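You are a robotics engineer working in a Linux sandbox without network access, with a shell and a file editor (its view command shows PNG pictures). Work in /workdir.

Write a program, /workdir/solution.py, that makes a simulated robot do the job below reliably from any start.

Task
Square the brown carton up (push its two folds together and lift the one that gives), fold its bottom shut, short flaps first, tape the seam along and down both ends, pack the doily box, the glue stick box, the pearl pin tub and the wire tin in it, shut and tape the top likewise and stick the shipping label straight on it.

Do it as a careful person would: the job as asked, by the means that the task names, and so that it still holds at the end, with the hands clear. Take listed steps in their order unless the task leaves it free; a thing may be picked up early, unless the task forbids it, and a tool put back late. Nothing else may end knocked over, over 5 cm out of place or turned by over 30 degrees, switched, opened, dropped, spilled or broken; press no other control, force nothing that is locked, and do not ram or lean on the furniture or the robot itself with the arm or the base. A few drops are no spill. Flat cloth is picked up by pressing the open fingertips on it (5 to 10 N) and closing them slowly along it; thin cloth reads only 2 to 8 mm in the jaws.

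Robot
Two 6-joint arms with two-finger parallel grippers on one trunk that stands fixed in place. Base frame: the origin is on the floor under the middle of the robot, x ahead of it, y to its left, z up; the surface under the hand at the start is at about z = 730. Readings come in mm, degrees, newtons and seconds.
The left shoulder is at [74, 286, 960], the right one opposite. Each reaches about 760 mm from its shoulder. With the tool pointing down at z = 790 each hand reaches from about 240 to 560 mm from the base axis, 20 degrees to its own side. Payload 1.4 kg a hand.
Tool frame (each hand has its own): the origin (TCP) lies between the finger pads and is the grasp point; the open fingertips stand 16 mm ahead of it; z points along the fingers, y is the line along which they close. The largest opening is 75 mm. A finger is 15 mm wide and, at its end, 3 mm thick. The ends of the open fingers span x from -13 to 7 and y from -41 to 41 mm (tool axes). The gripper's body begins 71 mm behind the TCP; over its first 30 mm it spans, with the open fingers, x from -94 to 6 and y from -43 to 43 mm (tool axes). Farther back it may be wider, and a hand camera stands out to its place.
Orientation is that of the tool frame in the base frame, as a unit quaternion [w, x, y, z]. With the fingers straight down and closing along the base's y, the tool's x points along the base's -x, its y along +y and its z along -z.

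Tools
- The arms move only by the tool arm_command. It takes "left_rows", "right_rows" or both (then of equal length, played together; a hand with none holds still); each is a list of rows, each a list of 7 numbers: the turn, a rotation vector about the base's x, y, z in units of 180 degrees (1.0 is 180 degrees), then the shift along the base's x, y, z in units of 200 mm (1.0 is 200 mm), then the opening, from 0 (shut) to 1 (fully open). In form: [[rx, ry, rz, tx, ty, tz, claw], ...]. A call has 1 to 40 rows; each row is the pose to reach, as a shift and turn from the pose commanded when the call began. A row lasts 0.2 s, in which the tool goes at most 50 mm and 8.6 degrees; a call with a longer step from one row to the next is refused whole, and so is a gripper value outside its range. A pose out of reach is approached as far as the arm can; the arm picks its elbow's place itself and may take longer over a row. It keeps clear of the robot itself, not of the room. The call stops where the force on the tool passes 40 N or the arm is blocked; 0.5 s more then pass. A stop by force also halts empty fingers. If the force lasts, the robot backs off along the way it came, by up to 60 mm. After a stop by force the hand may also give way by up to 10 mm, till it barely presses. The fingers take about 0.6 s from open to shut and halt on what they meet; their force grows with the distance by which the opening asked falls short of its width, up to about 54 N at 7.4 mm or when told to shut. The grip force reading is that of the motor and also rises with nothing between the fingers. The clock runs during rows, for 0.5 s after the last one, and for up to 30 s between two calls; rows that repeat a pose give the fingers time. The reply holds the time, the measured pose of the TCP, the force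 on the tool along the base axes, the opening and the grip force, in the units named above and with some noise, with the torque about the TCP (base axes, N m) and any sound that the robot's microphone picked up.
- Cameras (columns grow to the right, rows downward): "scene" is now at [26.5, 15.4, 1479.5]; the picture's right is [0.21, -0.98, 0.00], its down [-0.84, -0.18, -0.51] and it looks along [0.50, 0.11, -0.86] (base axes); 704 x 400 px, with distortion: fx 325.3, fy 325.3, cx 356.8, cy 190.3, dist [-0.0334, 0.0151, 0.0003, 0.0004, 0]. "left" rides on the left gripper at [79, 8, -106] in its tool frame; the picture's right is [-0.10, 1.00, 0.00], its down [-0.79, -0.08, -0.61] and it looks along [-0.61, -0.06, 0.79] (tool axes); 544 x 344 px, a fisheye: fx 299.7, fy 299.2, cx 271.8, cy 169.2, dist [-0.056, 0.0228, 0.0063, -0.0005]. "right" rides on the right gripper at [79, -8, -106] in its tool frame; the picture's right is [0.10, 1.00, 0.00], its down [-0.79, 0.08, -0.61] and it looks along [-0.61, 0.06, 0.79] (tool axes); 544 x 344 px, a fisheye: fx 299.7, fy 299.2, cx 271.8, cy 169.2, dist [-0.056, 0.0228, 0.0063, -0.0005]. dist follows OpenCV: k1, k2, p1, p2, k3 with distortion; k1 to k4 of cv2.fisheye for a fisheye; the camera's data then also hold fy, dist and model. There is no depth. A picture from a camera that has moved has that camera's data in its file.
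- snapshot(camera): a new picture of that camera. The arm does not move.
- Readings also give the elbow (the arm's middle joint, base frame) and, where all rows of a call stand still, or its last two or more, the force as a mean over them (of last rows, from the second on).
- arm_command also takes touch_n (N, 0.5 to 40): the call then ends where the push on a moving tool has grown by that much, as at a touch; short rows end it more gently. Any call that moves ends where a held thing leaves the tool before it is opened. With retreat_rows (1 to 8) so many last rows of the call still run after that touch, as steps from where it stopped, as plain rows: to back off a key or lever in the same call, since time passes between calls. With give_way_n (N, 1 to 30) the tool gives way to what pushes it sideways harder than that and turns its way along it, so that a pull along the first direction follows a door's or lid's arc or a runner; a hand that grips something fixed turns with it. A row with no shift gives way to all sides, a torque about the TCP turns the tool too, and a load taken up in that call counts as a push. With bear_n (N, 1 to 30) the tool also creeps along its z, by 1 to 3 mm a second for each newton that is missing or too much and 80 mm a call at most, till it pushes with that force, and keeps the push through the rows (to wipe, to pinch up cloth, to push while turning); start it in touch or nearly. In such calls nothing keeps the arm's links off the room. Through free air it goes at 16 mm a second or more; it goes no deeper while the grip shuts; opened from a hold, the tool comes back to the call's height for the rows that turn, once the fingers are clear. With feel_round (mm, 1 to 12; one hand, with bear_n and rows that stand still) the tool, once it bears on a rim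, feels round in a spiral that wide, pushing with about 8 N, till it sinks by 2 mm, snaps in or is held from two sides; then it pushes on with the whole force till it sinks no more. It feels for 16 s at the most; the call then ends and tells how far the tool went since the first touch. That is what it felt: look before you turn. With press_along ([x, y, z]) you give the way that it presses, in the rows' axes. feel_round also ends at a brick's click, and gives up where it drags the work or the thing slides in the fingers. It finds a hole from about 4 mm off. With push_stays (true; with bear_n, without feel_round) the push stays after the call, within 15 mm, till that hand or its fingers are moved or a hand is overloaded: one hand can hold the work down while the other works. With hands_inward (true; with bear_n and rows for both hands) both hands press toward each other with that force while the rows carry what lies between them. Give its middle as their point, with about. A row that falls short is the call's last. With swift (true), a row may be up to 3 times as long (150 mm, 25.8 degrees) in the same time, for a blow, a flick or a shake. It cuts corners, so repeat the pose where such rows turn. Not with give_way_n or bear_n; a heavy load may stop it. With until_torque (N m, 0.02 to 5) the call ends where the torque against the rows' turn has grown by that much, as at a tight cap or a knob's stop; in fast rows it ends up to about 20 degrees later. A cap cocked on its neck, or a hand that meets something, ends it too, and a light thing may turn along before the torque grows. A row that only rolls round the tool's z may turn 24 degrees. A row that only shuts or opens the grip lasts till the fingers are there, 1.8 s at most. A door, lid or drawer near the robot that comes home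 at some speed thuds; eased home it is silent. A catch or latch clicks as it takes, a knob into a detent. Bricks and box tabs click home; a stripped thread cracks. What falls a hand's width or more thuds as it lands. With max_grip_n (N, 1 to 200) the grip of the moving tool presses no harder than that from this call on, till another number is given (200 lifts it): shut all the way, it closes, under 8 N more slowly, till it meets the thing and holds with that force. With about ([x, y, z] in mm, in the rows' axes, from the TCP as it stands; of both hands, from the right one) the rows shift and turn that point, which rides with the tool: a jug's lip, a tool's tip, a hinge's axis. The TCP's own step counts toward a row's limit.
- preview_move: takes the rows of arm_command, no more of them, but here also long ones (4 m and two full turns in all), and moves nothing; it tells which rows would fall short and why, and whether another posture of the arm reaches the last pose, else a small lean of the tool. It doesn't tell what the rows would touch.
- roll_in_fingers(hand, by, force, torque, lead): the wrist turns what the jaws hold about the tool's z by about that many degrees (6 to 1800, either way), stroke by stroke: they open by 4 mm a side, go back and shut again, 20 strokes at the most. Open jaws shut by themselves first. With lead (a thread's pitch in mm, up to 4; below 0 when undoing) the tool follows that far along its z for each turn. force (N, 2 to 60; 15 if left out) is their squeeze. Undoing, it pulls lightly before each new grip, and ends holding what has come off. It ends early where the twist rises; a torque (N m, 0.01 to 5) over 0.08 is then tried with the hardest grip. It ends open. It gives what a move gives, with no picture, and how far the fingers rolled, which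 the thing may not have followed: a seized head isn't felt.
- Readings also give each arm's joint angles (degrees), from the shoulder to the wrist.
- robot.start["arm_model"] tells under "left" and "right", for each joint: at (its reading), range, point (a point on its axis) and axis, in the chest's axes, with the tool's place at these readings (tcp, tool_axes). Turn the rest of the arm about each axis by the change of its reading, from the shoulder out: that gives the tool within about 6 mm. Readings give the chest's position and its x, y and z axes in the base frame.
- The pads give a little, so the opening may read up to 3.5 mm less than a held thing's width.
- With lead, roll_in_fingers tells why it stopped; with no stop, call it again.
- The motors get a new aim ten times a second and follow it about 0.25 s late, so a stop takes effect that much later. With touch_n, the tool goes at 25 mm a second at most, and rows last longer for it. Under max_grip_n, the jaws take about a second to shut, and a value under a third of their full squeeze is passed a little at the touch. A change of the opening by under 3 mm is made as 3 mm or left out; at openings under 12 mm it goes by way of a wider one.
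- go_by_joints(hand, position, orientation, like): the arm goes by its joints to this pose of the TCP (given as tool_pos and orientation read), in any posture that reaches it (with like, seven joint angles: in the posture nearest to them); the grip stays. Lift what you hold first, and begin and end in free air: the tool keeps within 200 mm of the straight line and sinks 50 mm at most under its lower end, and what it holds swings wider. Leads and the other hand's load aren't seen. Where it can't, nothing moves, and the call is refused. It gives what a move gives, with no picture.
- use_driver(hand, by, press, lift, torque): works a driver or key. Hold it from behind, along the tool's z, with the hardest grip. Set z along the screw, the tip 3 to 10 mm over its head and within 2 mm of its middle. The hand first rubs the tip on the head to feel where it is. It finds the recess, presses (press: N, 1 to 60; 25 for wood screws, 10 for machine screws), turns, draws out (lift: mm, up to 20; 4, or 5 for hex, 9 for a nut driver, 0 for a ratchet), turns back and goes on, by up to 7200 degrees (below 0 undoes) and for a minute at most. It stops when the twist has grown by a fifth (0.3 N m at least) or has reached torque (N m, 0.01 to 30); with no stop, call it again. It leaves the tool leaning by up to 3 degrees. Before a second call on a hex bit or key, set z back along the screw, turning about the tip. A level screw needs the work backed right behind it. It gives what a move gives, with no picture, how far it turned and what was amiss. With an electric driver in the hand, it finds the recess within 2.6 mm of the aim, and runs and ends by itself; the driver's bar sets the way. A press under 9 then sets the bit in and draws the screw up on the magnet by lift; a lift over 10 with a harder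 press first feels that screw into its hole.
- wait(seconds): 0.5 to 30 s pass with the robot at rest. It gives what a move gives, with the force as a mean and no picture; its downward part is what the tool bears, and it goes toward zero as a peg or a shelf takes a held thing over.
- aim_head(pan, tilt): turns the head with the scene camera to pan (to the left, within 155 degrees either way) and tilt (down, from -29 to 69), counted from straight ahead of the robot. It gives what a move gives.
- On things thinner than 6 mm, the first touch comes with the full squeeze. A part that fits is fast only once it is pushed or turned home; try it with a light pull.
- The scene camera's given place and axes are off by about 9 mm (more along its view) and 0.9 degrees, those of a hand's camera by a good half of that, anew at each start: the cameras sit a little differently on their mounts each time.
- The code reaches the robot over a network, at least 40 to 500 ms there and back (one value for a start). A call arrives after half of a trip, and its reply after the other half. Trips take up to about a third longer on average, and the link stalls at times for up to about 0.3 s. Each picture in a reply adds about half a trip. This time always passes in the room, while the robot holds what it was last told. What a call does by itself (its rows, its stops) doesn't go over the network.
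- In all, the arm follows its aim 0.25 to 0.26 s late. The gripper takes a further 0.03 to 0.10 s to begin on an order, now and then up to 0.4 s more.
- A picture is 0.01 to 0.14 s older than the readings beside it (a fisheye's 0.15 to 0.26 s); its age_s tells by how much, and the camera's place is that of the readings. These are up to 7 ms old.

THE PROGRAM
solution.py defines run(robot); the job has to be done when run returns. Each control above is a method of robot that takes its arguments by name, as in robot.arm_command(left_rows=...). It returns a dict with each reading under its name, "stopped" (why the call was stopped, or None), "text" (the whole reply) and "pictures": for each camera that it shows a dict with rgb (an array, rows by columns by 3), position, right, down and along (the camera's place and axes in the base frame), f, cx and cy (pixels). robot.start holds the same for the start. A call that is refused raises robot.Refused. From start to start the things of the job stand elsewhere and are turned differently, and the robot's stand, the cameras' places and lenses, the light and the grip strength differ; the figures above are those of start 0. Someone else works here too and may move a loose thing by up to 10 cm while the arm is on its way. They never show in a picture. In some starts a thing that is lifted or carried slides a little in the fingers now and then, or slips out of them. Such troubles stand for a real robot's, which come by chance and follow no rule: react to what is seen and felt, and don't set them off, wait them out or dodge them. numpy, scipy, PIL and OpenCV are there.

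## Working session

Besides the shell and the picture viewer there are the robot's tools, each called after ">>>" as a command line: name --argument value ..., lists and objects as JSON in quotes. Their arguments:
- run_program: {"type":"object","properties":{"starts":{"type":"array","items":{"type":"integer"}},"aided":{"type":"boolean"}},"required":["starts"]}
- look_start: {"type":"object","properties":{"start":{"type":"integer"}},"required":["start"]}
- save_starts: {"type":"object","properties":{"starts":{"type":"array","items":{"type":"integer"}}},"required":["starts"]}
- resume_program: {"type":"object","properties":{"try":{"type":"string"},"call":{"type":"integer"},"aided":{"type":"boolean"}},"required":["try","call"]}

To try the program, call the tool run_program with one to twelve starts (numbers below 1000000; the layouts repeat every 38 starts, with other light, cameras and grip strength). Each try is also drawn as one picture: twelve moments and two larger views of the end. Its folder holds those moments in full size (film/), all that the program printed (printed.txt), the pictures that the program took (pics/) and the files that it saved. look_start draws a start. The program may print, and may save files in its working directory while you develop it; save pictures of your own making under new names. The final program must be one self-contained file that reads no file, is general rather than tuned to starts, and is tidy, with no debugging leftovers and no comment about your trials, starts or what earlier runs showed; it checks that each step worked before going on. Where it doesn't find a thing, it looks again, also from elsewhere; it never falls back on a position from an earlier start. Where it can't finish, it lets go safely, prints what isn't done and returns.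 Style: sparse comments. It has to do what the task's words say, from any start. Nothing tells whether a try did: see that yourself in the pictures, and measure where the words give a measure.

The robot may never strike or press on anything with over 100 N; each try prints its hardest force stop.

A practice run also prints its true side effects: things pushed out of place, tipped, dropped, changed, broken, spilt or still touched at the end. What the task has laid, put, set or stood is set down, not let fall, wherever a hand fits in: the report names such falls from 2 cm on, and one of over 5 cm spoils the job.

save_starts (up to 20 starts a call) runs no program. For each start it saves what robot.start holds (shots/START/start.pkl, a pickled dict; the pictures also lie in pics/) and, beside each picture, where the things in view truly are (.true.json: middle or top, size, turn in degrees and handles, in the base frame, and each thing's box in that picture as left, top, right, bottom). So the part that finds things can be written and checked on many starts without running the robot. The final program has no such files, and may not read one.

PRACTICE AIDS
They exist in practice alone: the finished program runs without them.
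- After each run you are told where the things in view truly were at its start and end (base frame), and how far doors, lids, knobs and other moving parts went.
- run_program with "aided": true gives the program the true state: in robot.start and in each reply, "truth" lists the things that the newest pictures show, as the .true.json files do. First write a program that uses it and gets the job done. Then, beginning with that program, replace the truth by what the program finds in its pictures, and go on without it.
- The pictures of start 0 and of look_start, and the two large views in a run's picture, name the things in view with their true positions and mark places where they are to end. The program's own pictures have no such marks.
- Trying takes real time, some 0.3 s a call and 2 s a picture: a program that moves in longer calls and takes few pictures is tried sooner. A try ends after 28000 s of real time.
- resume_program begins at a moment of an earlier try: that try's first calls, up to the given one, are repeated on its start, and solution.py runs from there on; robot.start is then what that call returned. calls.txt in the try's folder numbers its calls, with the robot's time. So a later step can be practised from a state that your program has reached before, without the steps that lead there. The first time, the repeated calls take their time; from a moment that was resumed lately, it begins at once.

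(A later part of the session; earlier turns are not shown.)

View /workdir/tmp/a.png

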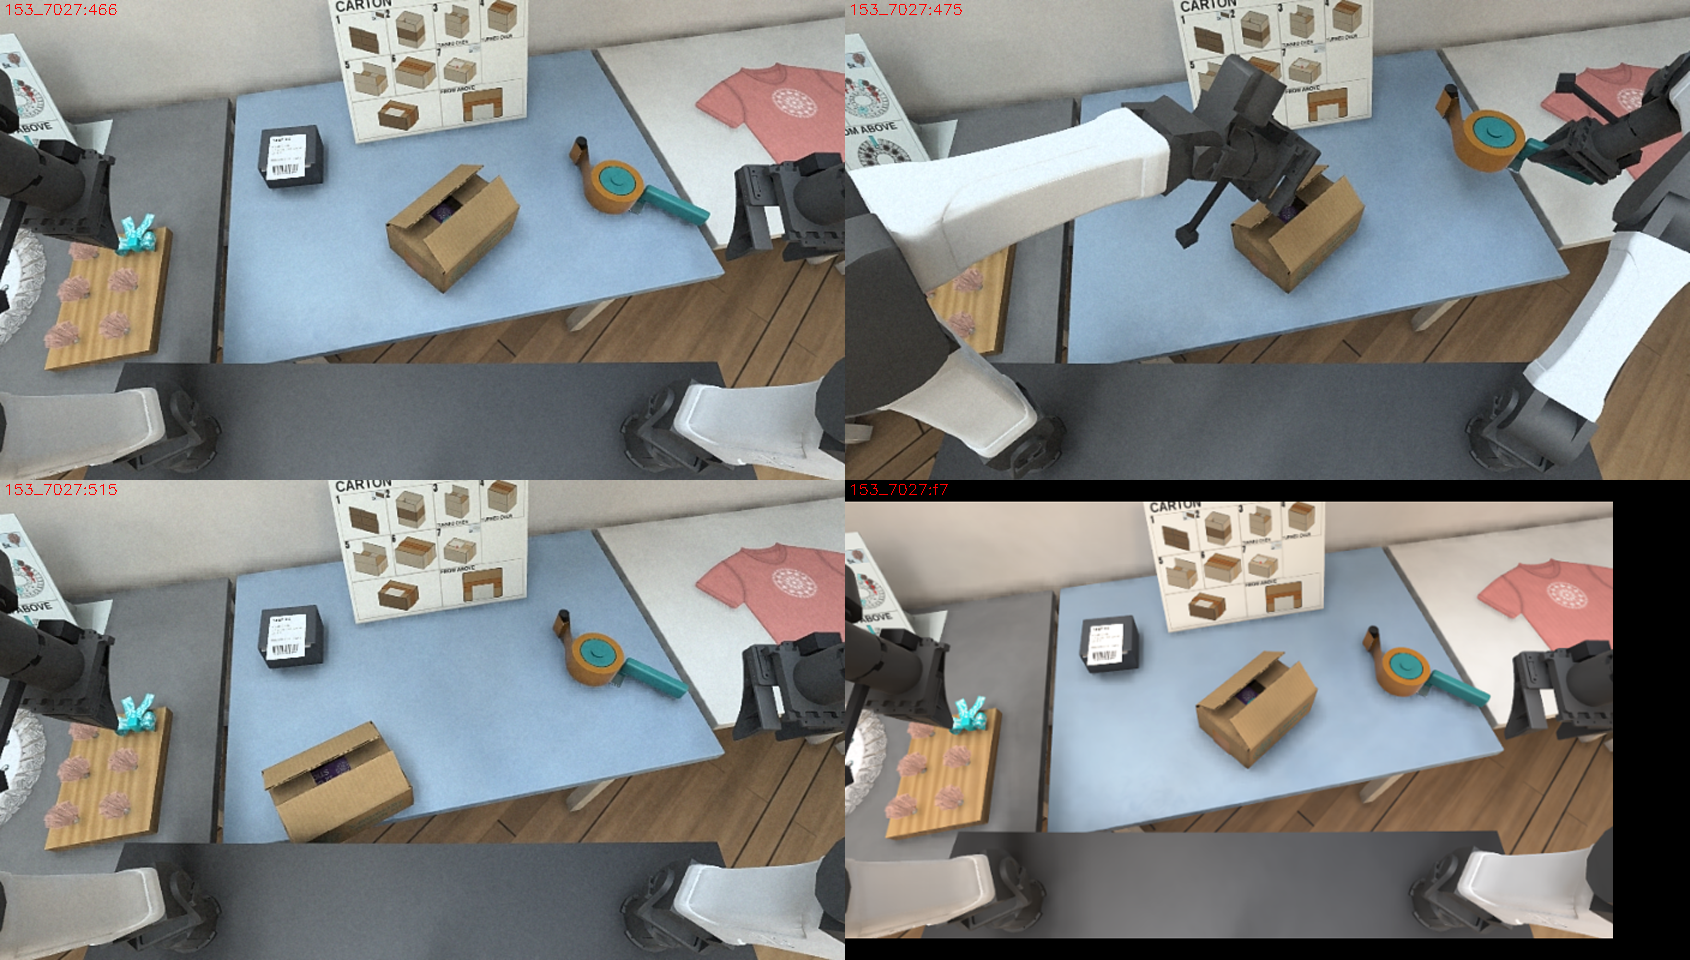

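```bash
cd /workdir/dev; cat dbg.py | sed -n 1,200p
```

```text
from main import *
import pickle, os, json, glob, sys, time, traceback, inspect
np.set_printoptions(precision=1, suppress=True, linewidth=200)
TRUTH_NAME={UPTURNED_GUN:'teal tape gun',DOILIES:DOILIES,GLUE:GLUE,TUB:TUB,TIN:TIN,GUN:'teal tape gun',LABEL:LABEL,FLAT:'brown carton'}
class Halt(Exception): pass
LOG=[]
def log(*a,show=False):
    line=' '.join(str(x) for x in a); LOG.append(line)
    if show: print(line)
def where():
    f=[x for x in inspect.stack(0) if x.filename.endswith(('job.py','tape.py','pack.py','main.py','eyes.py'))]
    return '<'.join(f'{x.function}:{x.lineno}' for x in f[:2])
class Spy:
    """Wraps the robot: logs each call, keeps truth."""
    def __init__(s, robot):
        s.r=robot; s.start=robot.start; s.Refused=robot.Refused; s.n=0; s.truth={}; s.fresh=set(); s.time=0; s.peak=0
        s._t(robot.start)
    def _t(s,r):
        if r.get('pictures'): s.fresh={t['name'] for t in r.get('truth',[]) or []}
        for t in r.get('truth',[]) or []: s.truth[t['name']]=t
    def __getattr__(s,name):
        f=getattr(s.r,name)
        def g(**k):
            r=f(**k); s.n+=1; s._t(r); s.time=r.get('time',s.time)
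            if r.get('heard'): log(f'  #{s.n} HEARD',r['heard'],where(),show=not set(map(str,np.ravel(r['heard'])))<={'rip','snap'} and 'thud' in str(r['heard']))
            if name=='go_by_joints':
                h=k['hand']; d=np.array(r[h+'_tool_pos'])-s.last[h+'_tool_pos']
                if np.abs(d).max()>4: log(f'  #{s.n} anchor {h} moved {d}',where())
            elif name not in('snapshot','preview_move','aim_head'):
                s.last=r
                hs=[h for h in HANDS if h+'_rows' in k or k.get('hand')==h]
                o={a:b for a,b in k.items() if not a.endswith('_rows') and a not in ('like','position','orientation','hand')}
                line=f'  #{s.n} {where()} {o if o else ""} '
                for h in hs or HANDS:
                    line+=f"{h[0].upper()} {np.array(r[h+'_tool_pos'])} F{np.array(r[h+'_ft_force'])} o{r[h+'_opening']} "
                known=('left_','right_','chest','head','time','text','truth','pictures','stopped','heard')
                ex={a:b for a,b in r.items() if not a.startswith(known) and 'joints allow' not in a}
                bad=any('out of reach' in a or 'leant' in a for a in r) or bool(r['stopped'] and 'as much as was asked' not in r['stopped'])
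                log(line, (r['stopped'] or '').replace('; the commanded pose now lies on the row\'s line, as far along as the tool got',' [line]').replace('the force on the tool changed by as much as was asked','touch'), ex or '',show=bad)
            return r
        return g
def load_cam(path):
    d=json.load(open(path+'.json')); d['rgb']=cv2.imread(path+'.png')[...,::-1]
    return Camera(d,os.path.basename(path).split('_')[1])
def rectify(cam,z,x0,x1,y0,y1,s=2.0,grid=50):
    xs=np.arange(x1,x0,-1/s); ys=np.arange(y1,y0,-1/s)
    P=np.stack([*np.meshgrid(xs,ys,indexing='ij'),np.full((len(xs),len(ys)),z)],-1)
    px=cam.project(P).astype(np.float32)
    im=cv2.remap(np.ascontiguousarray(cam.rgb[...,::-1]),px[...,0],px[...,1],cv2.INTER_CUBIC)
    if grid:
        ov=im.copy()
        for x in np.arange(math.ceil(x0/grid)*grid,x1,grid):
            r=int((x1-x)*s); cv2.line(ov,(0,r),(im.shape[1],r),(255,255,255),1); cv2.putText(im,str(int(x)),(0,r-2),0,0.4,(0,0,255),1); cv2.putText(ov,str(int(x)),(0,r-2),0,0.4,(0,0,255),1)
        for y in np.arange(math.ceil(y0/grid)*grid,y1,grid):
            c=int((y1-y)*s); cv2.line(ov,(c,0),(c,im.shape[0]),(255,255,255),1); cv2.putText(im,str(int(y)),(c+1,10),0,0.4,(0,0,255),1); cv2.putText(ov,str(int(y)),(c+1,10),0,0.4,(0,0,255),1)
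        im=cv2.addWeighted(im,0.6,ov,0.4,0)
    return im
def tile(ims,c):
    H=max(i.shape[0] for i in ims); W=max(i.shape[1] for i in ims); rows=(len(ims)+c-1)//c
    m=np.zeros((rows*H,c*W,3),np.uint8)
    for k,i in enumerate(ims): m[k//c*H:k//c*H+i.shape[0],k%c*W:k%c*W+i.shape[1]]=i
    return m
def carton_state(T):
    o=[]; c=T.get('brown carton')
    if c: o.append(f"c{[round(x) for x in c['centre']]} y{c['yaw']:.0f} t{c['tilt']}")
    for n,t in sorted(T.items()):
        if 'now' in t and abs(t['now'])>1.5 and 'back wall' not in n and 'right wall' not in n: o.append(''.join(w[0] for w in n.split()[2:])+f"={t['now']:.0f}")
    return ' '.join(o)
def true_carton(T):
    """place as the shapes count it"""
    t=T['brown carton']; skew=T.get('brown carton left wall',{}).get('now',2.0); c=vec(*t['centre'][:2],730); z=t['centre'][2]; yaw=t['yaw']
    if z<745 and t['tilt'] is not None and 'brown carton left top flap' in T and 'brown carton right top flap' in T and skew<20:
        yaw=bearing(np.subtract(T['brown carton right top flap']['centre'],T['brown carton left top flap']['centre']))
    if z<745 or z>865: return c,yaw,skew
    if z<800: return c-heading(yaw+180-skew)*71.75,yaw,180-skew
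    return c+heading(yaw+skew)*71.75,yaw,skew
def offline_kin(s=2):
    st=pickle.load(open(f'/workdir/shots/{s}/start.pkl','rb'))
    return {h:Kinematics(st['arm_model'][h],np.array(st['chest position'])) for h in HANDS}
def hand_points(jaws=75):
    g=jaws/2; P=[]
    for s in(-1,1):
        for x,z,t in((7,16,3),(-8,16,3),(-29,-5,10),(-50,-27,16),(-72,-36,19),(-94,-45,23),(-94,-60,23),(7,-60,23),(7,-48,23),(7,-16,13)):
            P+=[(x,s*g,z),(x,s*(g+t),z)]
        P+=[(x,s*43,z) for x in(-94,-44,6) for z in(-60,-82)]
        P+=[(95,s*20,-119),(79,s*20,-103),(79,s*20,-135),(40,0,-117)]
    P+=[(-44+30*math.cos(a),30*math.sin(a),z) for a in np.arange(0,6.2,.785) for z in(-120,-165,-210)]
    return np.array(P,float)
def plate_clear(p,R,jaws=75):
    P=p+hand_points(jaws)@R.T
    return np.maximum(P[:,0]-160,P[:,2]-862).min()
def arm_spheres(kin,p,R,jaws):
    q,P=kin.solve(p,R)
    if q is None: return None
    _,_,ax,_=kin.forward(q); s,el,j4,w=P; d=unit(w-j4); n=ax[1]; a5=np.cross(d,n)
    L=lambda a,b,k: [a+(b-a)*t for t in np.linspace(0,1,k)]
    o=[(c,33.3) for c in L(w+a5*68+d*5.6,w+d*5.6,3)]+[(c,36) for c in L(j4,el,14)]+[(c,40) for c in L(el,s,10)]+[(el+unit(np.cross(j4-el,n))*25,85)]+[(j4+n*s*12+a5*3.6,43.3) for s in(-1,1)]
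    o+=[(c,24) for c in L(w,p+R@vec(-44,0,-100),4)]+[(p+R@vec(a,s*40,-69),5) for a in np.linspace(-87,-3,4) for s in(-1,0,1)]
    o+=[(c,6) for s in(-1,1) for c in L(p+R@vec(0,s*(jaws/2+2),8),p+R@vec(-15,s*(jaws/2+12),-45),3)+[p+R@vec(-50,s*(jaws/2+12),-40),p+R@vec(-84,s*(jaws/2+12),-50)]]
    o+=[(p+R@vec(79,0,-119),16),(p+R@vec(40,0,-117),10),(p+R@vec(-88,0,-100),10)]
    return np.array([a for a,b in o]),np.array([b for a,b in o])
GUN_SPHERES=np.array([(x,-17,0,17) for x in range(-145,-20,20)]+[(36.5+36*math.cos(a),10+36*math.sin(a),z,17) for a in np.arange(0,6.2,.785) for z in(-12,12)]+[(140.5,-49.5,z,13) for z in(-16,16)]+[(105,-30,z,13) for z in(-16,16)])
def arm_gap(K,left,right,hold=None):
    A=arm_spheres(K['left'],*left);B=arm_spheres(K['right'],*right)
    if A is None or B is None: return -99
    if hold is not None:
        B=np.vstack([B[0],right[0]+(GUN_SPHERES[:,:3]-hold[0])@hold[1]@right[1].T]),np.r_[B[1],GUN_SPHERES[:,3]]
    return (np.linalg.norm(A[0][:,None]-B[0],axis=2)-A[1][:,None]-B[1]).min()

VIEWS={}
def watch(spy):
    """Logs what the eyes find beside the truth."""
    def wrap_(cls,name,after):
        f=getattr(cls,name); f=getattr(f,'plain',f)
        def g(s,*a,**k):
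            t=time.process_time()
            try: r=f(s,*a,**k)
            except (Upset,Stuck) as e:
                after(s,a,e,time.process_time()-t); raise
            after(s,a,r,time.process_time()-t); return r
        g.plain=f; setattr(cls,name,g)
    def err(name,at):
        t=spy.truth.get(TRUTH_NAME.get(name))
        if not t: return ''
        c,yaw=(true_carton(spy.truth)[:2] if name==FLAT else (vec(*t['centre']),t['yaw']))
        return f"err {(at[0]-c)[:2]} {0 if name in ROUND else wrap(at[1]-yaw,180):.1f}"+('' if t['name'] in spy.fresh else ' (old)')+(f" TILT {t['tilt']}" if name!=FLAT and (t['tilt'] or 0)>8 and name!=GUN else '')
    TRACE[:]=[lambda *a: log('  ~',*a,show=a[0]=='label' and a[2]>0.1)]
    play=getattr(Rig.play,'plain',Rig.play)
    def checked(s,tracks,*a,**k):
        at={h:(*s.aim[h],s.jaws[h]) for h in HANDS}; m=99; gap=pl=999; n=len(next(iter(tracks.values())))
        for i in sorted({*range(0,n,2),n-1}):
            for h,t in tracks.items(): at[h]=t[i]; m=min(m,s.kin[h].margin(*t[i][:2])); pl=min(pl,plate_clear(*t[i]))
            if np.linalg.norm(at['left'][0]-at['right'][0])<450: gap=min(gap,arm_gap(s.kin,at['left'],at['right'],spy.job.hold))
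        if m<3 or gap<8 or pl<8: log(f'  ? #{spy.n+1} {where()} margin {m:.0f} gap {gap:.0f} plate {pl:.0f}')
        return play(s,tracks,*a,**k)
    checked.plain=play; Rig.play=checked
    def snap(s,a,cam,dt): VIEWS[spy.n]=dict(name=cam.name,p=cam.p,R=cam.R,truth={k:v for k,v in spy.truth.items() if k in spy.fresh},where=where(),hands={h:(*s.pose(h),s.opening(h)) for h in HANDS})
    wrap_(Rig,'snap',snap)
    wrap_(View,'locate',lambda s,a,r,dt: log(f'@{spy.n} locate {a[0]} worth {r[0]:.2f} {r[1]}',err(a[0],place(r[1])),f'{dt:.1f}s'))
    wrap_(Eyes,'confirm',lambda s,a,r,dt: log(f'@{spy.n} confirm {a[1]}',r if isinstance(r,Exception) else '',err(a[1],s.places[a[1]])))
    def carton_(s,a,r,dt):
        o=''
        if 'brown carton' in spy.truth:
            c,yaw,sk=true_carton(spy.truth); o=f'err {(r[0]-c)[:2]} {wrap(r[1]-yaw,180):.1f} {r[2]-sk:.1f} | '+carton_state(spy.truth)
        log(f'@{spy.n} carton {r[0][:2]} {r[1]:.1f} skew {r[2]:.1f} {r[3]} agree {r[4]:.2f}',o,f'{dt:.1f}s')
    wrap_(Eyes,'carton',carton_)
    wrap_(Eyes,'expect',lambda s,a,r,dt: log(f'@{spy.n} expect',r if isinstance(r,Exception) else r-vec(*a[1][:2],a[2]),carton_state(spy.truth)))
    wrap_(Eyes,'solve',lambda s,a,r,dt: log(f'@{spy.n} solve',r if isinstance(r,Exception) else f'{r[1]:.2f} {r[0]}',f'{dt:.1f}s'))
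    for cls,name in ((Taper,'taped'),(Packer,'packed'),(Labeller,'label_seen'),(Taper,'parking'),(Dragger,'drag_plan'),(Packer,'spot'),(Job,'squaring_place')):
        if hasattr(cls,name): wrap_(cls,name,lambda s,a,r,dt,name=name: log(f'@{spy.n} {name}',np.round(r,2).tolist() if name in('taped','label_seen') and not isinstance(r,Exception) else r,f'{dt:.1f}s',show=name in('taped','label_seen')))
    for cls in (Upset,Stuck):
        def init(s,*a,cls=cls): Exception.__init__(s,*a); log(f'!! #{spy.n} {cls.__name__}',*[str(x)[:110] for x in a],where(),show=True)
        cls.__init__=init
def state_line(spy):
    T=spy.truth; o=carton_state(T)
    if 'brown carton' in T:
        c,yaw,_=true_carton(T); u,v=axes(yaw)
        for n in (*SIZE,LABEL):
            t=T.get(n)
            if t and np.linalg.norm(t['centre'][:2]-c[:2])<110: d=t['centre']-c; o+=f" | {n.split()[0]} {d@u:.0f},{d@v:.0f},{d[2]:.0f} y{wrap(t['yaw']-yaw,180):.0f} t{t['tilt']}"
    return o
def save(job,spy,name):
    rig=job.rig; keep=rig.robot,rig.state; rig.robot=None; rig.state={k:v for k,v in rig.state.items() if k!='pictures'}
    pickle.dump(dict(job=job,n=spy.n,truth=spy.truth),open(f'ck_{name}.pkl','wb')); rig.robot,rig.state=keep
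def begin(robot,ck=None):
    spy=Spy(robot); watch(spy)
    if not ck: spy.job=Job(Rig(spy)); return spy,spy.job
    run,name=ck.split('/')
    d=pickle.load(open(run_dir(run)+f'/ck_{name}.pkl','rb'))
    job=spy.job=d['job']; fresh=Job(Rig.__new__(Rig)); job.__dict__={**fresh.__dict__,**job.__dict__}; job.eyes.__dict__={**fresh.eyes.__dict__,**job.eyes.__dict__}; job.rig.robot=spy; job.home=job.rig.home; job.rig.heard=''
    if 'left_tool_pos' in robot.start: job.rig.state=robot.start
    spy.n=d['n']; spy.truth={**d['truth'],**spy.truth}
    return spy,job
def finish():
    open('log.txt','w').write('\n'.join(LOG)+'\n'); pickle.dump(VIEWS,open('views.pkl','wb')); LOG.clear(); VIEWS.clear()
def debug_run(robot,ck=None,last=99,brief=False,upset=0,before=None,faults=None):
    spy,job=begin(robot,ck); faults and inject(spy,*faults); first=int(ck.split('/')[1]) if ck else 0
    try:
        if before: before(job)
        if upset:
            rig=job.rig; spy.n=upset
            for h in HANDS: rig.aim[h],rig.order[h],rig.jaws[h]=rig.pose(h),rig.reading(h),rig.opening(h)
            job.withdraw()
        for k,(name,*step) in enumerate(job.steps()):
            if k<first: continue
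            save(job,spy,k)
            log(f'== {k} {name} call {spy.n} t{spy.time:.0f} |',state_line(spy),show=not brief)
            if k>last: break
            job.attempt(*step)
        else: log('== done call',spy.n,f't{spy.time:.0f}',state_line(spy),show=True)
    except Stuck: log('STUCK in',k,name,state_line(spy),show=True)
    except Exception: log(traceback.format_exc()[-1500:],show=True)
    finally: finish()
def run_dir(run): return sorted(glob.glob(f'/workdir/runs/{run}_*' if '_' not in run else f'/workdir/runs/{run.replace("_","_start")}'))[-1]
def old_cam(run,n):
    d=run_dir(run); V=pickle.load(open(d+'/views.pkl','rb')); rec=V[n]
    files=sorted((f for f in glob.glob(f"{d}/pics/*.png") if not os.path.basename(f).startswith('000')),key=lambda f:int(os.path.basename(f).split('_')[0]))
    cam=load_cam(files[len(files)-len(V)+list(V).index(n)][:-4]); cam.p,cam.R=rec['p'],rec['R']; assert cam.name==rec['name']
    return cam,rec
def old_job(run,k=None):
```

```bash
cd /workdir/dev; cat core.py
```

```text
import math
import re
from contextlib import suppress
from functools import partial
from itertools import product
import numpy as np
import cv2
from scipy.spatial.transform import Rotation as Rot

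TABLE = 730.0
X, Y, Z = np.eye(3)
HANDS = ('left', 'right')
STIFFNESS = np.array([270.0, 310, 270, 15.5, 12.2, 9.3])  # N m per radian
FLEX = np.array([0, 0.12, 0.05, 0.5, 0.75, 1.0])  # degrees per N m that the motors don't read
LEAST_BEND = 12.0  # of the elbow
WORKPLACE = np.array([380.0, -50, TABLE])


TRACE = []  # dev


def trace(*a):  # dev
    TRACE and TRACE[0](*a)  # dev


class Upset(Exception):
    """A step went otherwise than planned and may be tried again."""


class Short(Upset):
    """An arm didn't reach a pose."""


class Stuck(Exception):
    """The job can't go on."""


def vec(*a):
    return np.array(a, float)


def unit(v):
    return np.asarray(v, float) / np.linalg.norm(v)


def cross(a, b):
    return vec(a[1] * b[2] - a[2] * b[1], a[2] * b[0] - a[0] * b[2], a[0] * b[1] - a[1] * b[0])


def turn(axis, deg):
    return spin(unit(axis) * deg)


def rotvec(R):
    return Rot.from_matrix(R).as_rotvec()


def angle(R):
    return math.degrees(np.linalg.norm(rotvec(R)))


def spin(degrees):
    return cv2.Rodrigues(np.radians(degrees))[0]


def heading(deg):
    return vec(math.cos(math.radians(deg)), math.sin(math.radians(deg)), 0)


def bearing(v):
    return math.degrees(math.atan2(v[1], v[0]))


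def wrap(deg, period=360.0):
    return (deg + period / 2) % period - period / 2


def frame(z, y):
    """Tool axes with the fingers along z, closing as nearly as possible along y."""
    z = unit(z)
    y = unit(y - z * np.dot(y, z))
    return np.column_stack([cross(y, z), y, z])


def down(yaw=0.0, pitch=0.0, roll=0.0):
    """Fingers down, swung forward by pitch and to the left by roll, the whole turned by yaw."""
    return turn(Z, yaw) @ turn(Y, -pitch) @ turn(X, roll) @ np.diag([-1.0, 1.0, -1.0])


HOME = {'left': (vec(280, 410, 1000), down(0, 15)), 'right': (vec(270, -440, 1000), down(0, 15))}


class Kinematics:
    """Closed-form joint angles of one arm, with the lengths taken from the robot's arm model."""

    def __init__(self, model, chest):
        pt = np.array(model['point']) + chest
        ax = np.array(model['axis'])
        tool = np.array(model['tool_axes'])
        self.sign = np.sign(ax[0][2])
        self.base = vec(pt[0][0], pt[0][1], pt[1][2])
        self.lead = np.linalg.norm((pt[1] - self.base)[:2])
        self.upper = np.linalg.norm(pt[3] - pt[1])
        self.fore = np.linalg.norm(pt[4] - pt[3])
        wrist = pt[6] + ax[6] * np.dot(pt[5] - pt[6], ax[6])
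        self.link = np.linalg.norm(wrist - pt[4])
        self.wrist = tool @ (wrist - np.array(model['tcp']) - chest)
        used = [0, 1, 3, 4, 5, 6]
        self.range = np.array(model['range'])[used]
        self.zero = np.zeros(6)
        self.zero = np.array(model['at'])[used] - self.solve(np.array(model['tcp']) + chest, tool.T)[0]
        self.stretched = self.zero[2] + LEAST_BEND
        self.range[2, 0] = self.stretched - 5
        self.error = np.zeros(12)  # joint offsets, then shift and turn of the arm's base
        self.load = 0.0, np.zeros(3)  # weight in the hand, and its place in the tool's frame

    def solve(self, p, R):
        """Joint angles and the places of shoulder, elbow, wrist pitch and wrist yaw; None if out of reach."""
        w = p + R @ self.wrist
        e = unit((w - self.base) * [1, 1, 0])
        n = cross(Z, e)
        z = R[:, 2]
        d = unit(z - n * np.dot(z, n))
        j4 = w - self.link * d
        s = self.base + self.lead * e
        r, h = np.dot(j4 - s, e), j4[2] - s[2]
        span = math.hypot(r, h)
        if not abs(self.upper - self.fore) + 1 < span < self.upper + self.fore:
            return None, None
        up = math.atan2(h, r) + math.acos((self.upper ** 2 + span ** 2 - self.fore ** 2) / (2 * self.upper * span))
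        elbow = s + self.upper * (math.cos(up) * e + math.sin(up) * Z)
        fore = math.atan2(j4[2] - elbow[2], np.dot(j4 - elbow, e))
        dip = math.atan2(d[2], np.dot(d, e))
        a5 = cross(d, n)
        q = np.degrees([self.sign * math.atan2(e[1], e[0]), -up, up - fore, fore - dip,
                        -self.sign * math.asin(np.dot(z, n)),
                        -self.sign * math.atan2(np.dot(a5, R[:, 1]), np.dot(a5, R[:, 0]))])
        return wrap(q + self.zero), np.array([s, elbow, j4, w])

    def forward(self, q):
        """Tool pose at these joint angles, with each joint's axis and a point on it."""
        q = q - self.zero
        e = heading(self.sign * q[0])
        n = cross(Z, e)
        s = self.base + self.lead * e
        elbow = s + self.upper * turn(n, q[1]) @ e
        j4 = elbow + self.fore * turn(n, q[1] + q[2]) @ e
        d = turn(n, q[1] + q[2] + q[3]) @ e
        w = j4 + self.link * d
        a5 = cross(d, n)
        z = turn(a5, -self.sign * q[4]) @ d
        x = turn(z, self.sign * q[5]) @ a5
        R = np.column_stack([x, cross(z, x), z])
        axes = np.array([self.sign * Z, n, n, n, -self.sign * a5, self.sign * z])
        return w - R @ self.wrist, R, axes, np.array([self.base, s, elbow, j4, w, w])

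    def levers(self, q, at):
        """Motion of a point on the tool for each joint's turn (mm per radian)."""
        _, _, axes, points = self.forward(q)
        return np.cross(axes, at - points)

    def torque(self, q, weight, at):
        p, R = self.forward(q)[:2]
        return self.levers(q, p + R @ at) @ Z * -weight / 1000

    def droop(self, q):
        return FLEX * (self.torque(q, 8.0, vec(-25, 0, -95)) + self.torque(q, *self.load))

    def true(self, p, R, error=None):
        """Where the tool is when the motors read this pose."""
        error = self.error if error is None else error
        q = self.solve(p, R)[0]
        if q is not None:
            p, R = self.forward(q + self.droop(q) + error[:6])[:2]
        T = spin(error[9:])
        return WORKPLACE + T @ (p - WORKPLACE) + error[6:9], T @ R

    def read(self, p, R):
        """What the motors have to be told for the tool to come to this pose."""
        T = spin(self.error[9:]).T
        p, R = WORKPLACE + T @ (p - WORKPLACE - self.error[6:9]), T @ R
        q = self.solve(p, R)[0]
        if q is None:
            return p, R
        q = q - self.error[:6]
        return self.forward(q - self.droop(q) - np.degrees(self.torque(q, *self.load) / STIFFNESS))[:2]

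    def within(self, p, R):
        """The place, drawn back if it lies a little beyond the stretched arm."""
        out = unit((p - self.base) * [1, 1, 0])
        for back in range(20):
            q = self.solve(*self.read(p - out * back, R))[0]
            if q is not None and q[2] > self.stretched:
                return p - out * back
        return p

    def command(self, p, R):
        """What to tell the motors for a pose; the tool is turned as far as the wrist's stops need it."""
        p, R = self.read(self.within(p, R), R)
        for _ in range(8):
            q = self.solve(p, R)[0]
            if q is None:
                raise Short('out of reach')
            allowed = np.r_[q[:3], np.clip(q[3:], self.range[3:, 0] + 1.5, self.range[3:, 1] - 1.5)]
            if np.abs(allowed - q).max() < 0.5:
                break
            R = self.forward(allowed)[1]
        return p, R

    def between(self, a, b, t):
        """A pose on the way from a to b; a wide turn takes the way of the joints, which keeps it off their stops."""
        p, R = blend(a, b, t)
        if angle(b[1] @ a[1].T) > 90:
            first, last = self.solve(*a[:2])[0], self.solve(*b[:2])[0]
            if first is not None and last is not None:
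                R = self.forward(first + (last - first) * t)[1]
        return p, R

    def pressing(self, p, R, force, at=None):
        """The pose to command so that the soft joints push with this force while the tool is at (p, R)."""
        q = self.solve(p, R)[0]
        if q is None:
            return p, R
        torque = self.levers(q, p if at is None else at) @ force / 1000
        return self.forward(q + np.degrees(torque / STIFFNESS) + FLEX * torque)[:2]

    def margin(self, p, R):
        """Degrees left to the nearest joint stop (negative: not reachable)."""
        q = self.solve(*self.read(p, R))[0]
        if q is None:
            return -99.0
        return float(np.minimum(q - self.range[:, 0], self.range[:, 1] - q).min())


class Camera:
    """A picture with its lens and its pose (columns of R: right, down, along)."""

    def __init__(self, pic, name=None):
        self.name = name
        self.rgb = np.asarray(pic['rgb'])
        self.p = np.array(pic['position'], float)
        self.R = Rot.from_matrix(np.column_stack([pic['right'], pic['down'], pic['along']])).as_matrix()
        self.given = self.p, self.R
        self.K = np.array([[pic['f'], 0, pic['cx']], [0, pic.get('fy', pic['f']), pic['cy']], [0, 0, 1.0]])
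        self.dist = np.array(pic.get('dist', np.zeros(5)), float)
        self.fisheye = pic.get('model') == 'fisheye'

    def project(self, pts):
        pts = np.asarray(pts, float)
        c = (pts.reshape(-1, 3) - self.p) @ self.R
        k = self.dist
        if self.fisheye:
            r = np.hypot(c[:, 0], c[:, 1]) + 1e-9
            t = np.minimum(np.arctan2(r, c[:, 2]), 1.5)
            xy = c[:, :2] * (t * np.polyval([k[3], k[2], k[1], k[0], 1], t * t) / r)[:, None]
        else:
            x, y = (c[:, :2] / np.maximum(c[:, 2:], 1.0)).T
            s = x * x + y * y
            g = 1 + k[0] * s + k[1] * s * s + k[4] * s ** 3
            xy = np.column_stack([x * g + 2 * k[2] * x * y + k[3] * (s + 2 * x * x),
                                  y * g + k[2] * (s + 2 * y * y) + 2 * k[3] * x * y])
        return (xy * self.K.diagonal()[:2] + self.K[:2, 2]).reshape(pts.shape[:-1] + (2,))

    def rays(self, px):
        px = np.asarray(px, float)
        if self.fisheye:
            xy = (px.reshape(-1, 2) - self.K[:2, 2]) / self.K.diagonal()[:2]
            r = np.linalg.norm(xy, axis=1) + 1e-9
            t = r.copy()
            for _ in range(12):
                t = r / np.polyval([*self.dist[3::-1], 1], t * t)
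            d = np.column_stack([xy * (np.sin(t) / r)[:, None], np.cos(t)])
        else:
            xy = cv2.undistortPoints(px.reshape(-1, 1, 2), self.K, self.dist).reshape(-1, 2)
            d = np.column_stack([xy, np.ones(len(xy))])
            d /= np.linalg.norm(d, axis=1)[:, None]
        return (d @ self.R.T).reshape(px.shape[:-1] + (3,))

    def on_plane(self, px, z):
        d = self.rays(px)
        return self.p + d * ((z - self.p[2]) / d[..., 2])[..., None]


def blend(a, b, t):
    return a[0] + (b[0] - a[0]) * t, Rot.from_rotvec(rotvec(b[1] @ a[1].T) * t).as_matrix() @ a[1]


def nearest(path, p, R):
    """The pose on a path that is closest to the given one."""
    poses = [blend(a, b, t) for a, b in zip(path, path[1:]) for t in np.linspace(0, 1, 21)]
    return min(poses, key=lambda q: np.sum((q[0] - p) ** 2) + angle(q[1] @ R.T) ** 2)


class Rig:
    """Both arms, driven by absolute poses (p, R) with the opening in mm."""

    def __init__(self, robot):
        self.robot = robot
        self.state = robot.start
        chest = np.array(robot.start['chest position'])
        self.kin = {h: Kinematics(robot.start['arm_model'][h], chest) for h in HANDS}
        self.order = {h: self.reading(h) for h in HANDS}
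        self.aim = {h: self.pose(h) for h in HANDS}
        self.jaws = {h: 75.0 if self.opening(h) > 70 else self.opening(h) for h in HANDS}
        self.lens_error = {name: np.zeros(6) for name in ('scene', *HANDS)}
        self.heard = ''
        self.mount = {}
        for h in HANDS:
            cam, (p, R) = Camera(robot.start['pictures'][h], h), self.reading(h)
            self.mount[h] = R.T @ (cam.p - p), R.T @ cam.R

    def reading(self, h):
        w, x, y, z = self.state[h + '_orientation']
        return np.array(self.state[h + '_tool_pos']), Rot.from_quat([x, y, z, w]).as_matrix()

    def pose(self, h):
        return self.kin[h].true(*self.reading(h))

    def opening(self, h):
        return self.state[h + '_opening']

    def force(self, h):
        return np.array(self.state.get(h + '_mean force', self.state[h + '_ft_force']))

    def snap(self, name):
        if name in HANDS:
            self.wait(0.5)
        cam = Camera(self.robot.snapshot(camera=name)['pictures'][name], name)
        cam.p, cam.R = self.viewpoint(cam, self.lens_error[name])
        return cam

    def viewpoint(self, cam, lens_error, arm_error=None):
        """Where a picture was truly taken from."""
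        p, R = cam.given
        if cam.name in HANDS:
            at, turned = self.mount[cam.name]
            p, R = self.kin[cam.name].true(p - R @ turned.T @ at, R @ turned.T, arm_error)
            p, R = p + R @ at, R @ turned
        return p + R @ lens_error[:3], R @ spin(lens_error[3:])

    def wait(self, seconds):
        self.state = self.robot.wait(seconds=seconds)

    def play(self, tracks, carrying=False, **options):
        """tracks: hand -> one (p, R, opening) a row. Returns whether it ended at a touch that was asked for."""
        count = len(next(iter(tracks.values())))
        first = stops = 0
        while first < count:
            rows, orders = {}, {}
            for h, track in tracks.items():
                p0, R0 = last = self.order[h]
                orders[h] = []
                for p, R, jaws in track[first:first + 40]:
                    goal = self.kin[h].command(p, R)
                    size = max(np.linalg.norm(goal[0] - last[0]) / 49.5, angle(goal[1] @ last[1].T) / 8.5)
                    last = blend(last, goal, 1 / size) if size > 1 else goal
                    orders[h].append((*last, jaws))
                rows[h + '_rows'] = [[*map(float, rotvec(R @ R0.T) / math.pi), *map(float, (p - p0) / 200),
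                                      float(np.clip(jaws / 75, 0, 1))] for p, R, jaws in orders[h]]
            lead = {h: self.order[h][0] - self.reading(h)[0] for h in tracks}
            self.state = self.robot.arm_command(**rows, **options)
            self.heard += str(self.state.get('heard', ''))
            short = [text for key, text in self.state.items() if 'out of reach' in key]
            why = self.state['stopped'] or ' '.join(short)
            touched = 'as much as was asked' in why
            row = re.search(r'row (\d+)', why)
            played = min(int(row[1]), 40) if row else 40
            for h, track in tracks.items():
                done = [(*self.aim[h], self.jaws[h])] + track[first:first + played]
                told = [self.order[h]] + orders[h][:played]
                self.aim[h], self.jaws[h], self.order[h] = done[-1][:2], done[-1][2], told[-1][:2]
                if self.state['stopped']:
                    self.aim[h], self.order[h] = nearest(done[-4:], *self.pose(h)), nearest(told[-4:], *self.reading(h))
                    aside = self.reading(h)[0] - self.order[h][0]
                    gave_way = np.clip(aside - np.clip(aside, -7, 7), -10, 10)
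                    self.aim[h], self.order[h] = ((p + gave_way, R) for p, R in (self.aim[h], self.order[h]))
                elif short:
                    self.aim[h], self.order[h] = (nearest(way[-2:], p + lead[h], R)
                                                  for way, (p, R) in ((done, self.pose(h)), (told, self.reading(h))))
            for h in HANDS:
                if 'now the measured one' in why and (h in tracks or h + ' hand' in why):
                    self.aim[h], self.order[h] = self.pose(h), self.reading(h)
            if touched:
                return True
            miss = re.search(r'short by ([\d.]+) mm', why)
            if not why:
                first += 40
            elif stops < 6 and (float(miss[1]) < 10 if miss else 'held thing left' in why and not carrying):
                rest = {h: track[min(first + played, count) - (not miss):] for h, track in tracks.items()}
                if not all(rest.values()):
                    break
                onward = self.rows_to({h: track[:1] for h, track in rest.items()}, 20.0, 6.0)
                tracks = {h: onward[h] + rest[h][1:] for h in rest}
                first, count, stops = 0, len(next(iter(tracks.values()))), stops + 1
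            else:
                raise (Short if short else Upset)(why)
        return False

    def rows_to(self, paths, step, spin):
        tracks = {h: [] for h in paths}
        last = {h: (*self.aim[h], self.jaws[h]) for h in paths}
        for points in zip(*paths.values()):
            goal = {h: (np.array(w[0], float), w[1], w[2] if len(w) > 2 else last[h][2]) for h, w in zip(paths, points)}
            n = 1
            for h in paths:
                halfway = self.kin[h].between(last[h], goal[h], 0.5)[1]
                turned = angle(halfway @ last[h][1].T) + angle(goal[h][1] @ halfway.T)
                n = max(n, math.ceil(max(np.linalg.norm(goal[h][0] - last[h][0]) / step, turned / spin) - 1e-6))
            for h in paths:
                tracks[h] += [(*self.kin[h].between(last[h], goal[h], k / n), last[h][2] + (goal[h][2] - last[h][2]) * k / n)
                              for k in range(1, n + 1)]
            last = goal
        return tracks

    def follow(self, paths, step=30.0, spin=7.0, **options):
        """paths: hand -> waypoints (p, R[, opening]); the hands pass their waypoints together."""
        return self.play(self.rows_to(paths, step, spin), **options)

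    def move(self, h, p=None, R=None, jaws=None, **options):
        goal = (self.aim[h][0] if p is None else p, self.aim[h][1] if R is None else R,
                self.jaws[h] if jaws is None else jaws)
        return self.follow({h: [goal]}, **options)

    def feel(self, h, path, force, near, step=5.0):
        """Follows a path till the tool touches. Friction can feign a touch, so one not near the end has to repeat itself."""
        for _ in range(4):
            was = self.pose(h)[0]
            touched = self.follow({h: path}, step=step, touch_n=force)
            at = self.pose(h)[0]
            if not touched or at[2] - path[-1][0][2] < near or np.linalg.norm(at - was) < 2.5:
                break
            path = path[-1:]
        return touched

    def eased(self, h, p, R, margin=14):
        """The pose, with the fingers swung away from the shoulder as far as the joints need it."""
        kin = self.kin[h]
        out = unit((p - kin.base) * [1, 1, 0])
        for back in range(0, 200, 15):
            at = p - out * back
            best = max((turn(cross(out, Z), deg) @ R for deg in range(0, 46, 5)), key=lambda R: min(kin.margin(at, R), margin))
            if kin.margin(at, best) > 2:
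                return at, best
        return p, R

    def rise(self, h, height, aside=(0, 0, 0), **options):
        """Straight up at first, then eased."""
        p, R = self.aim[h]
        return self.follow({h: [(p + Z * min(height, 30), R), self.eased(h, p + Z * height + aside, R)]}, **options)

    def home(self, *hands):
        """Brings the hands out of the way, and pins their commanded poses there, which stops have left uncertain."""
        away = [h for h in hands or HANDS if np.linalg.norm(self.aim[h][0] - HOME[h][0]) > 5]
        if away:
            self.follow({h: [self.eased(h, p + Z * max(0, 1000 - p[2]), R), HOME[h]] for h in away for p, R in [self.aim[h]]},
                        step=45, spin=8)
        for h in away:
            p, R = self.order[h]
            with suppress(self.robot.Refused):
                self.state = self.robot.go_by_joints(hand=h, position=p.tolist(), like=self.state[h + '_joint angles'],
                                                     orientation=np.roll(Rot.from_matrix(R).as_quat(), 1).tolist())

    def shift(self, h, by, **options):
        return self.move(h, self.aim[h][0] + by, **options)

    def lag(self, h):
        """What to add to a goal so that the joints' friction leaves the tool on it."""
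        return np.clip(self.aim[h][0] - self.pose(h)[0], -10, 10) * 0.7

    def settle(self, h, p, **options):
        """Makes up for what the joints' friction has left of the way to p."""
        miss = np.clip(p - self.pose(h)[0], -9, 9)
        if np.abs(miss).max() > 2:
            self.shift(h, miss * 0.9, **options)

    def grip(self, h, jaws, force=200):
        return self.play({h: [(*self.aim[h], jaws)] * 2}, max_grip_n=force)
```

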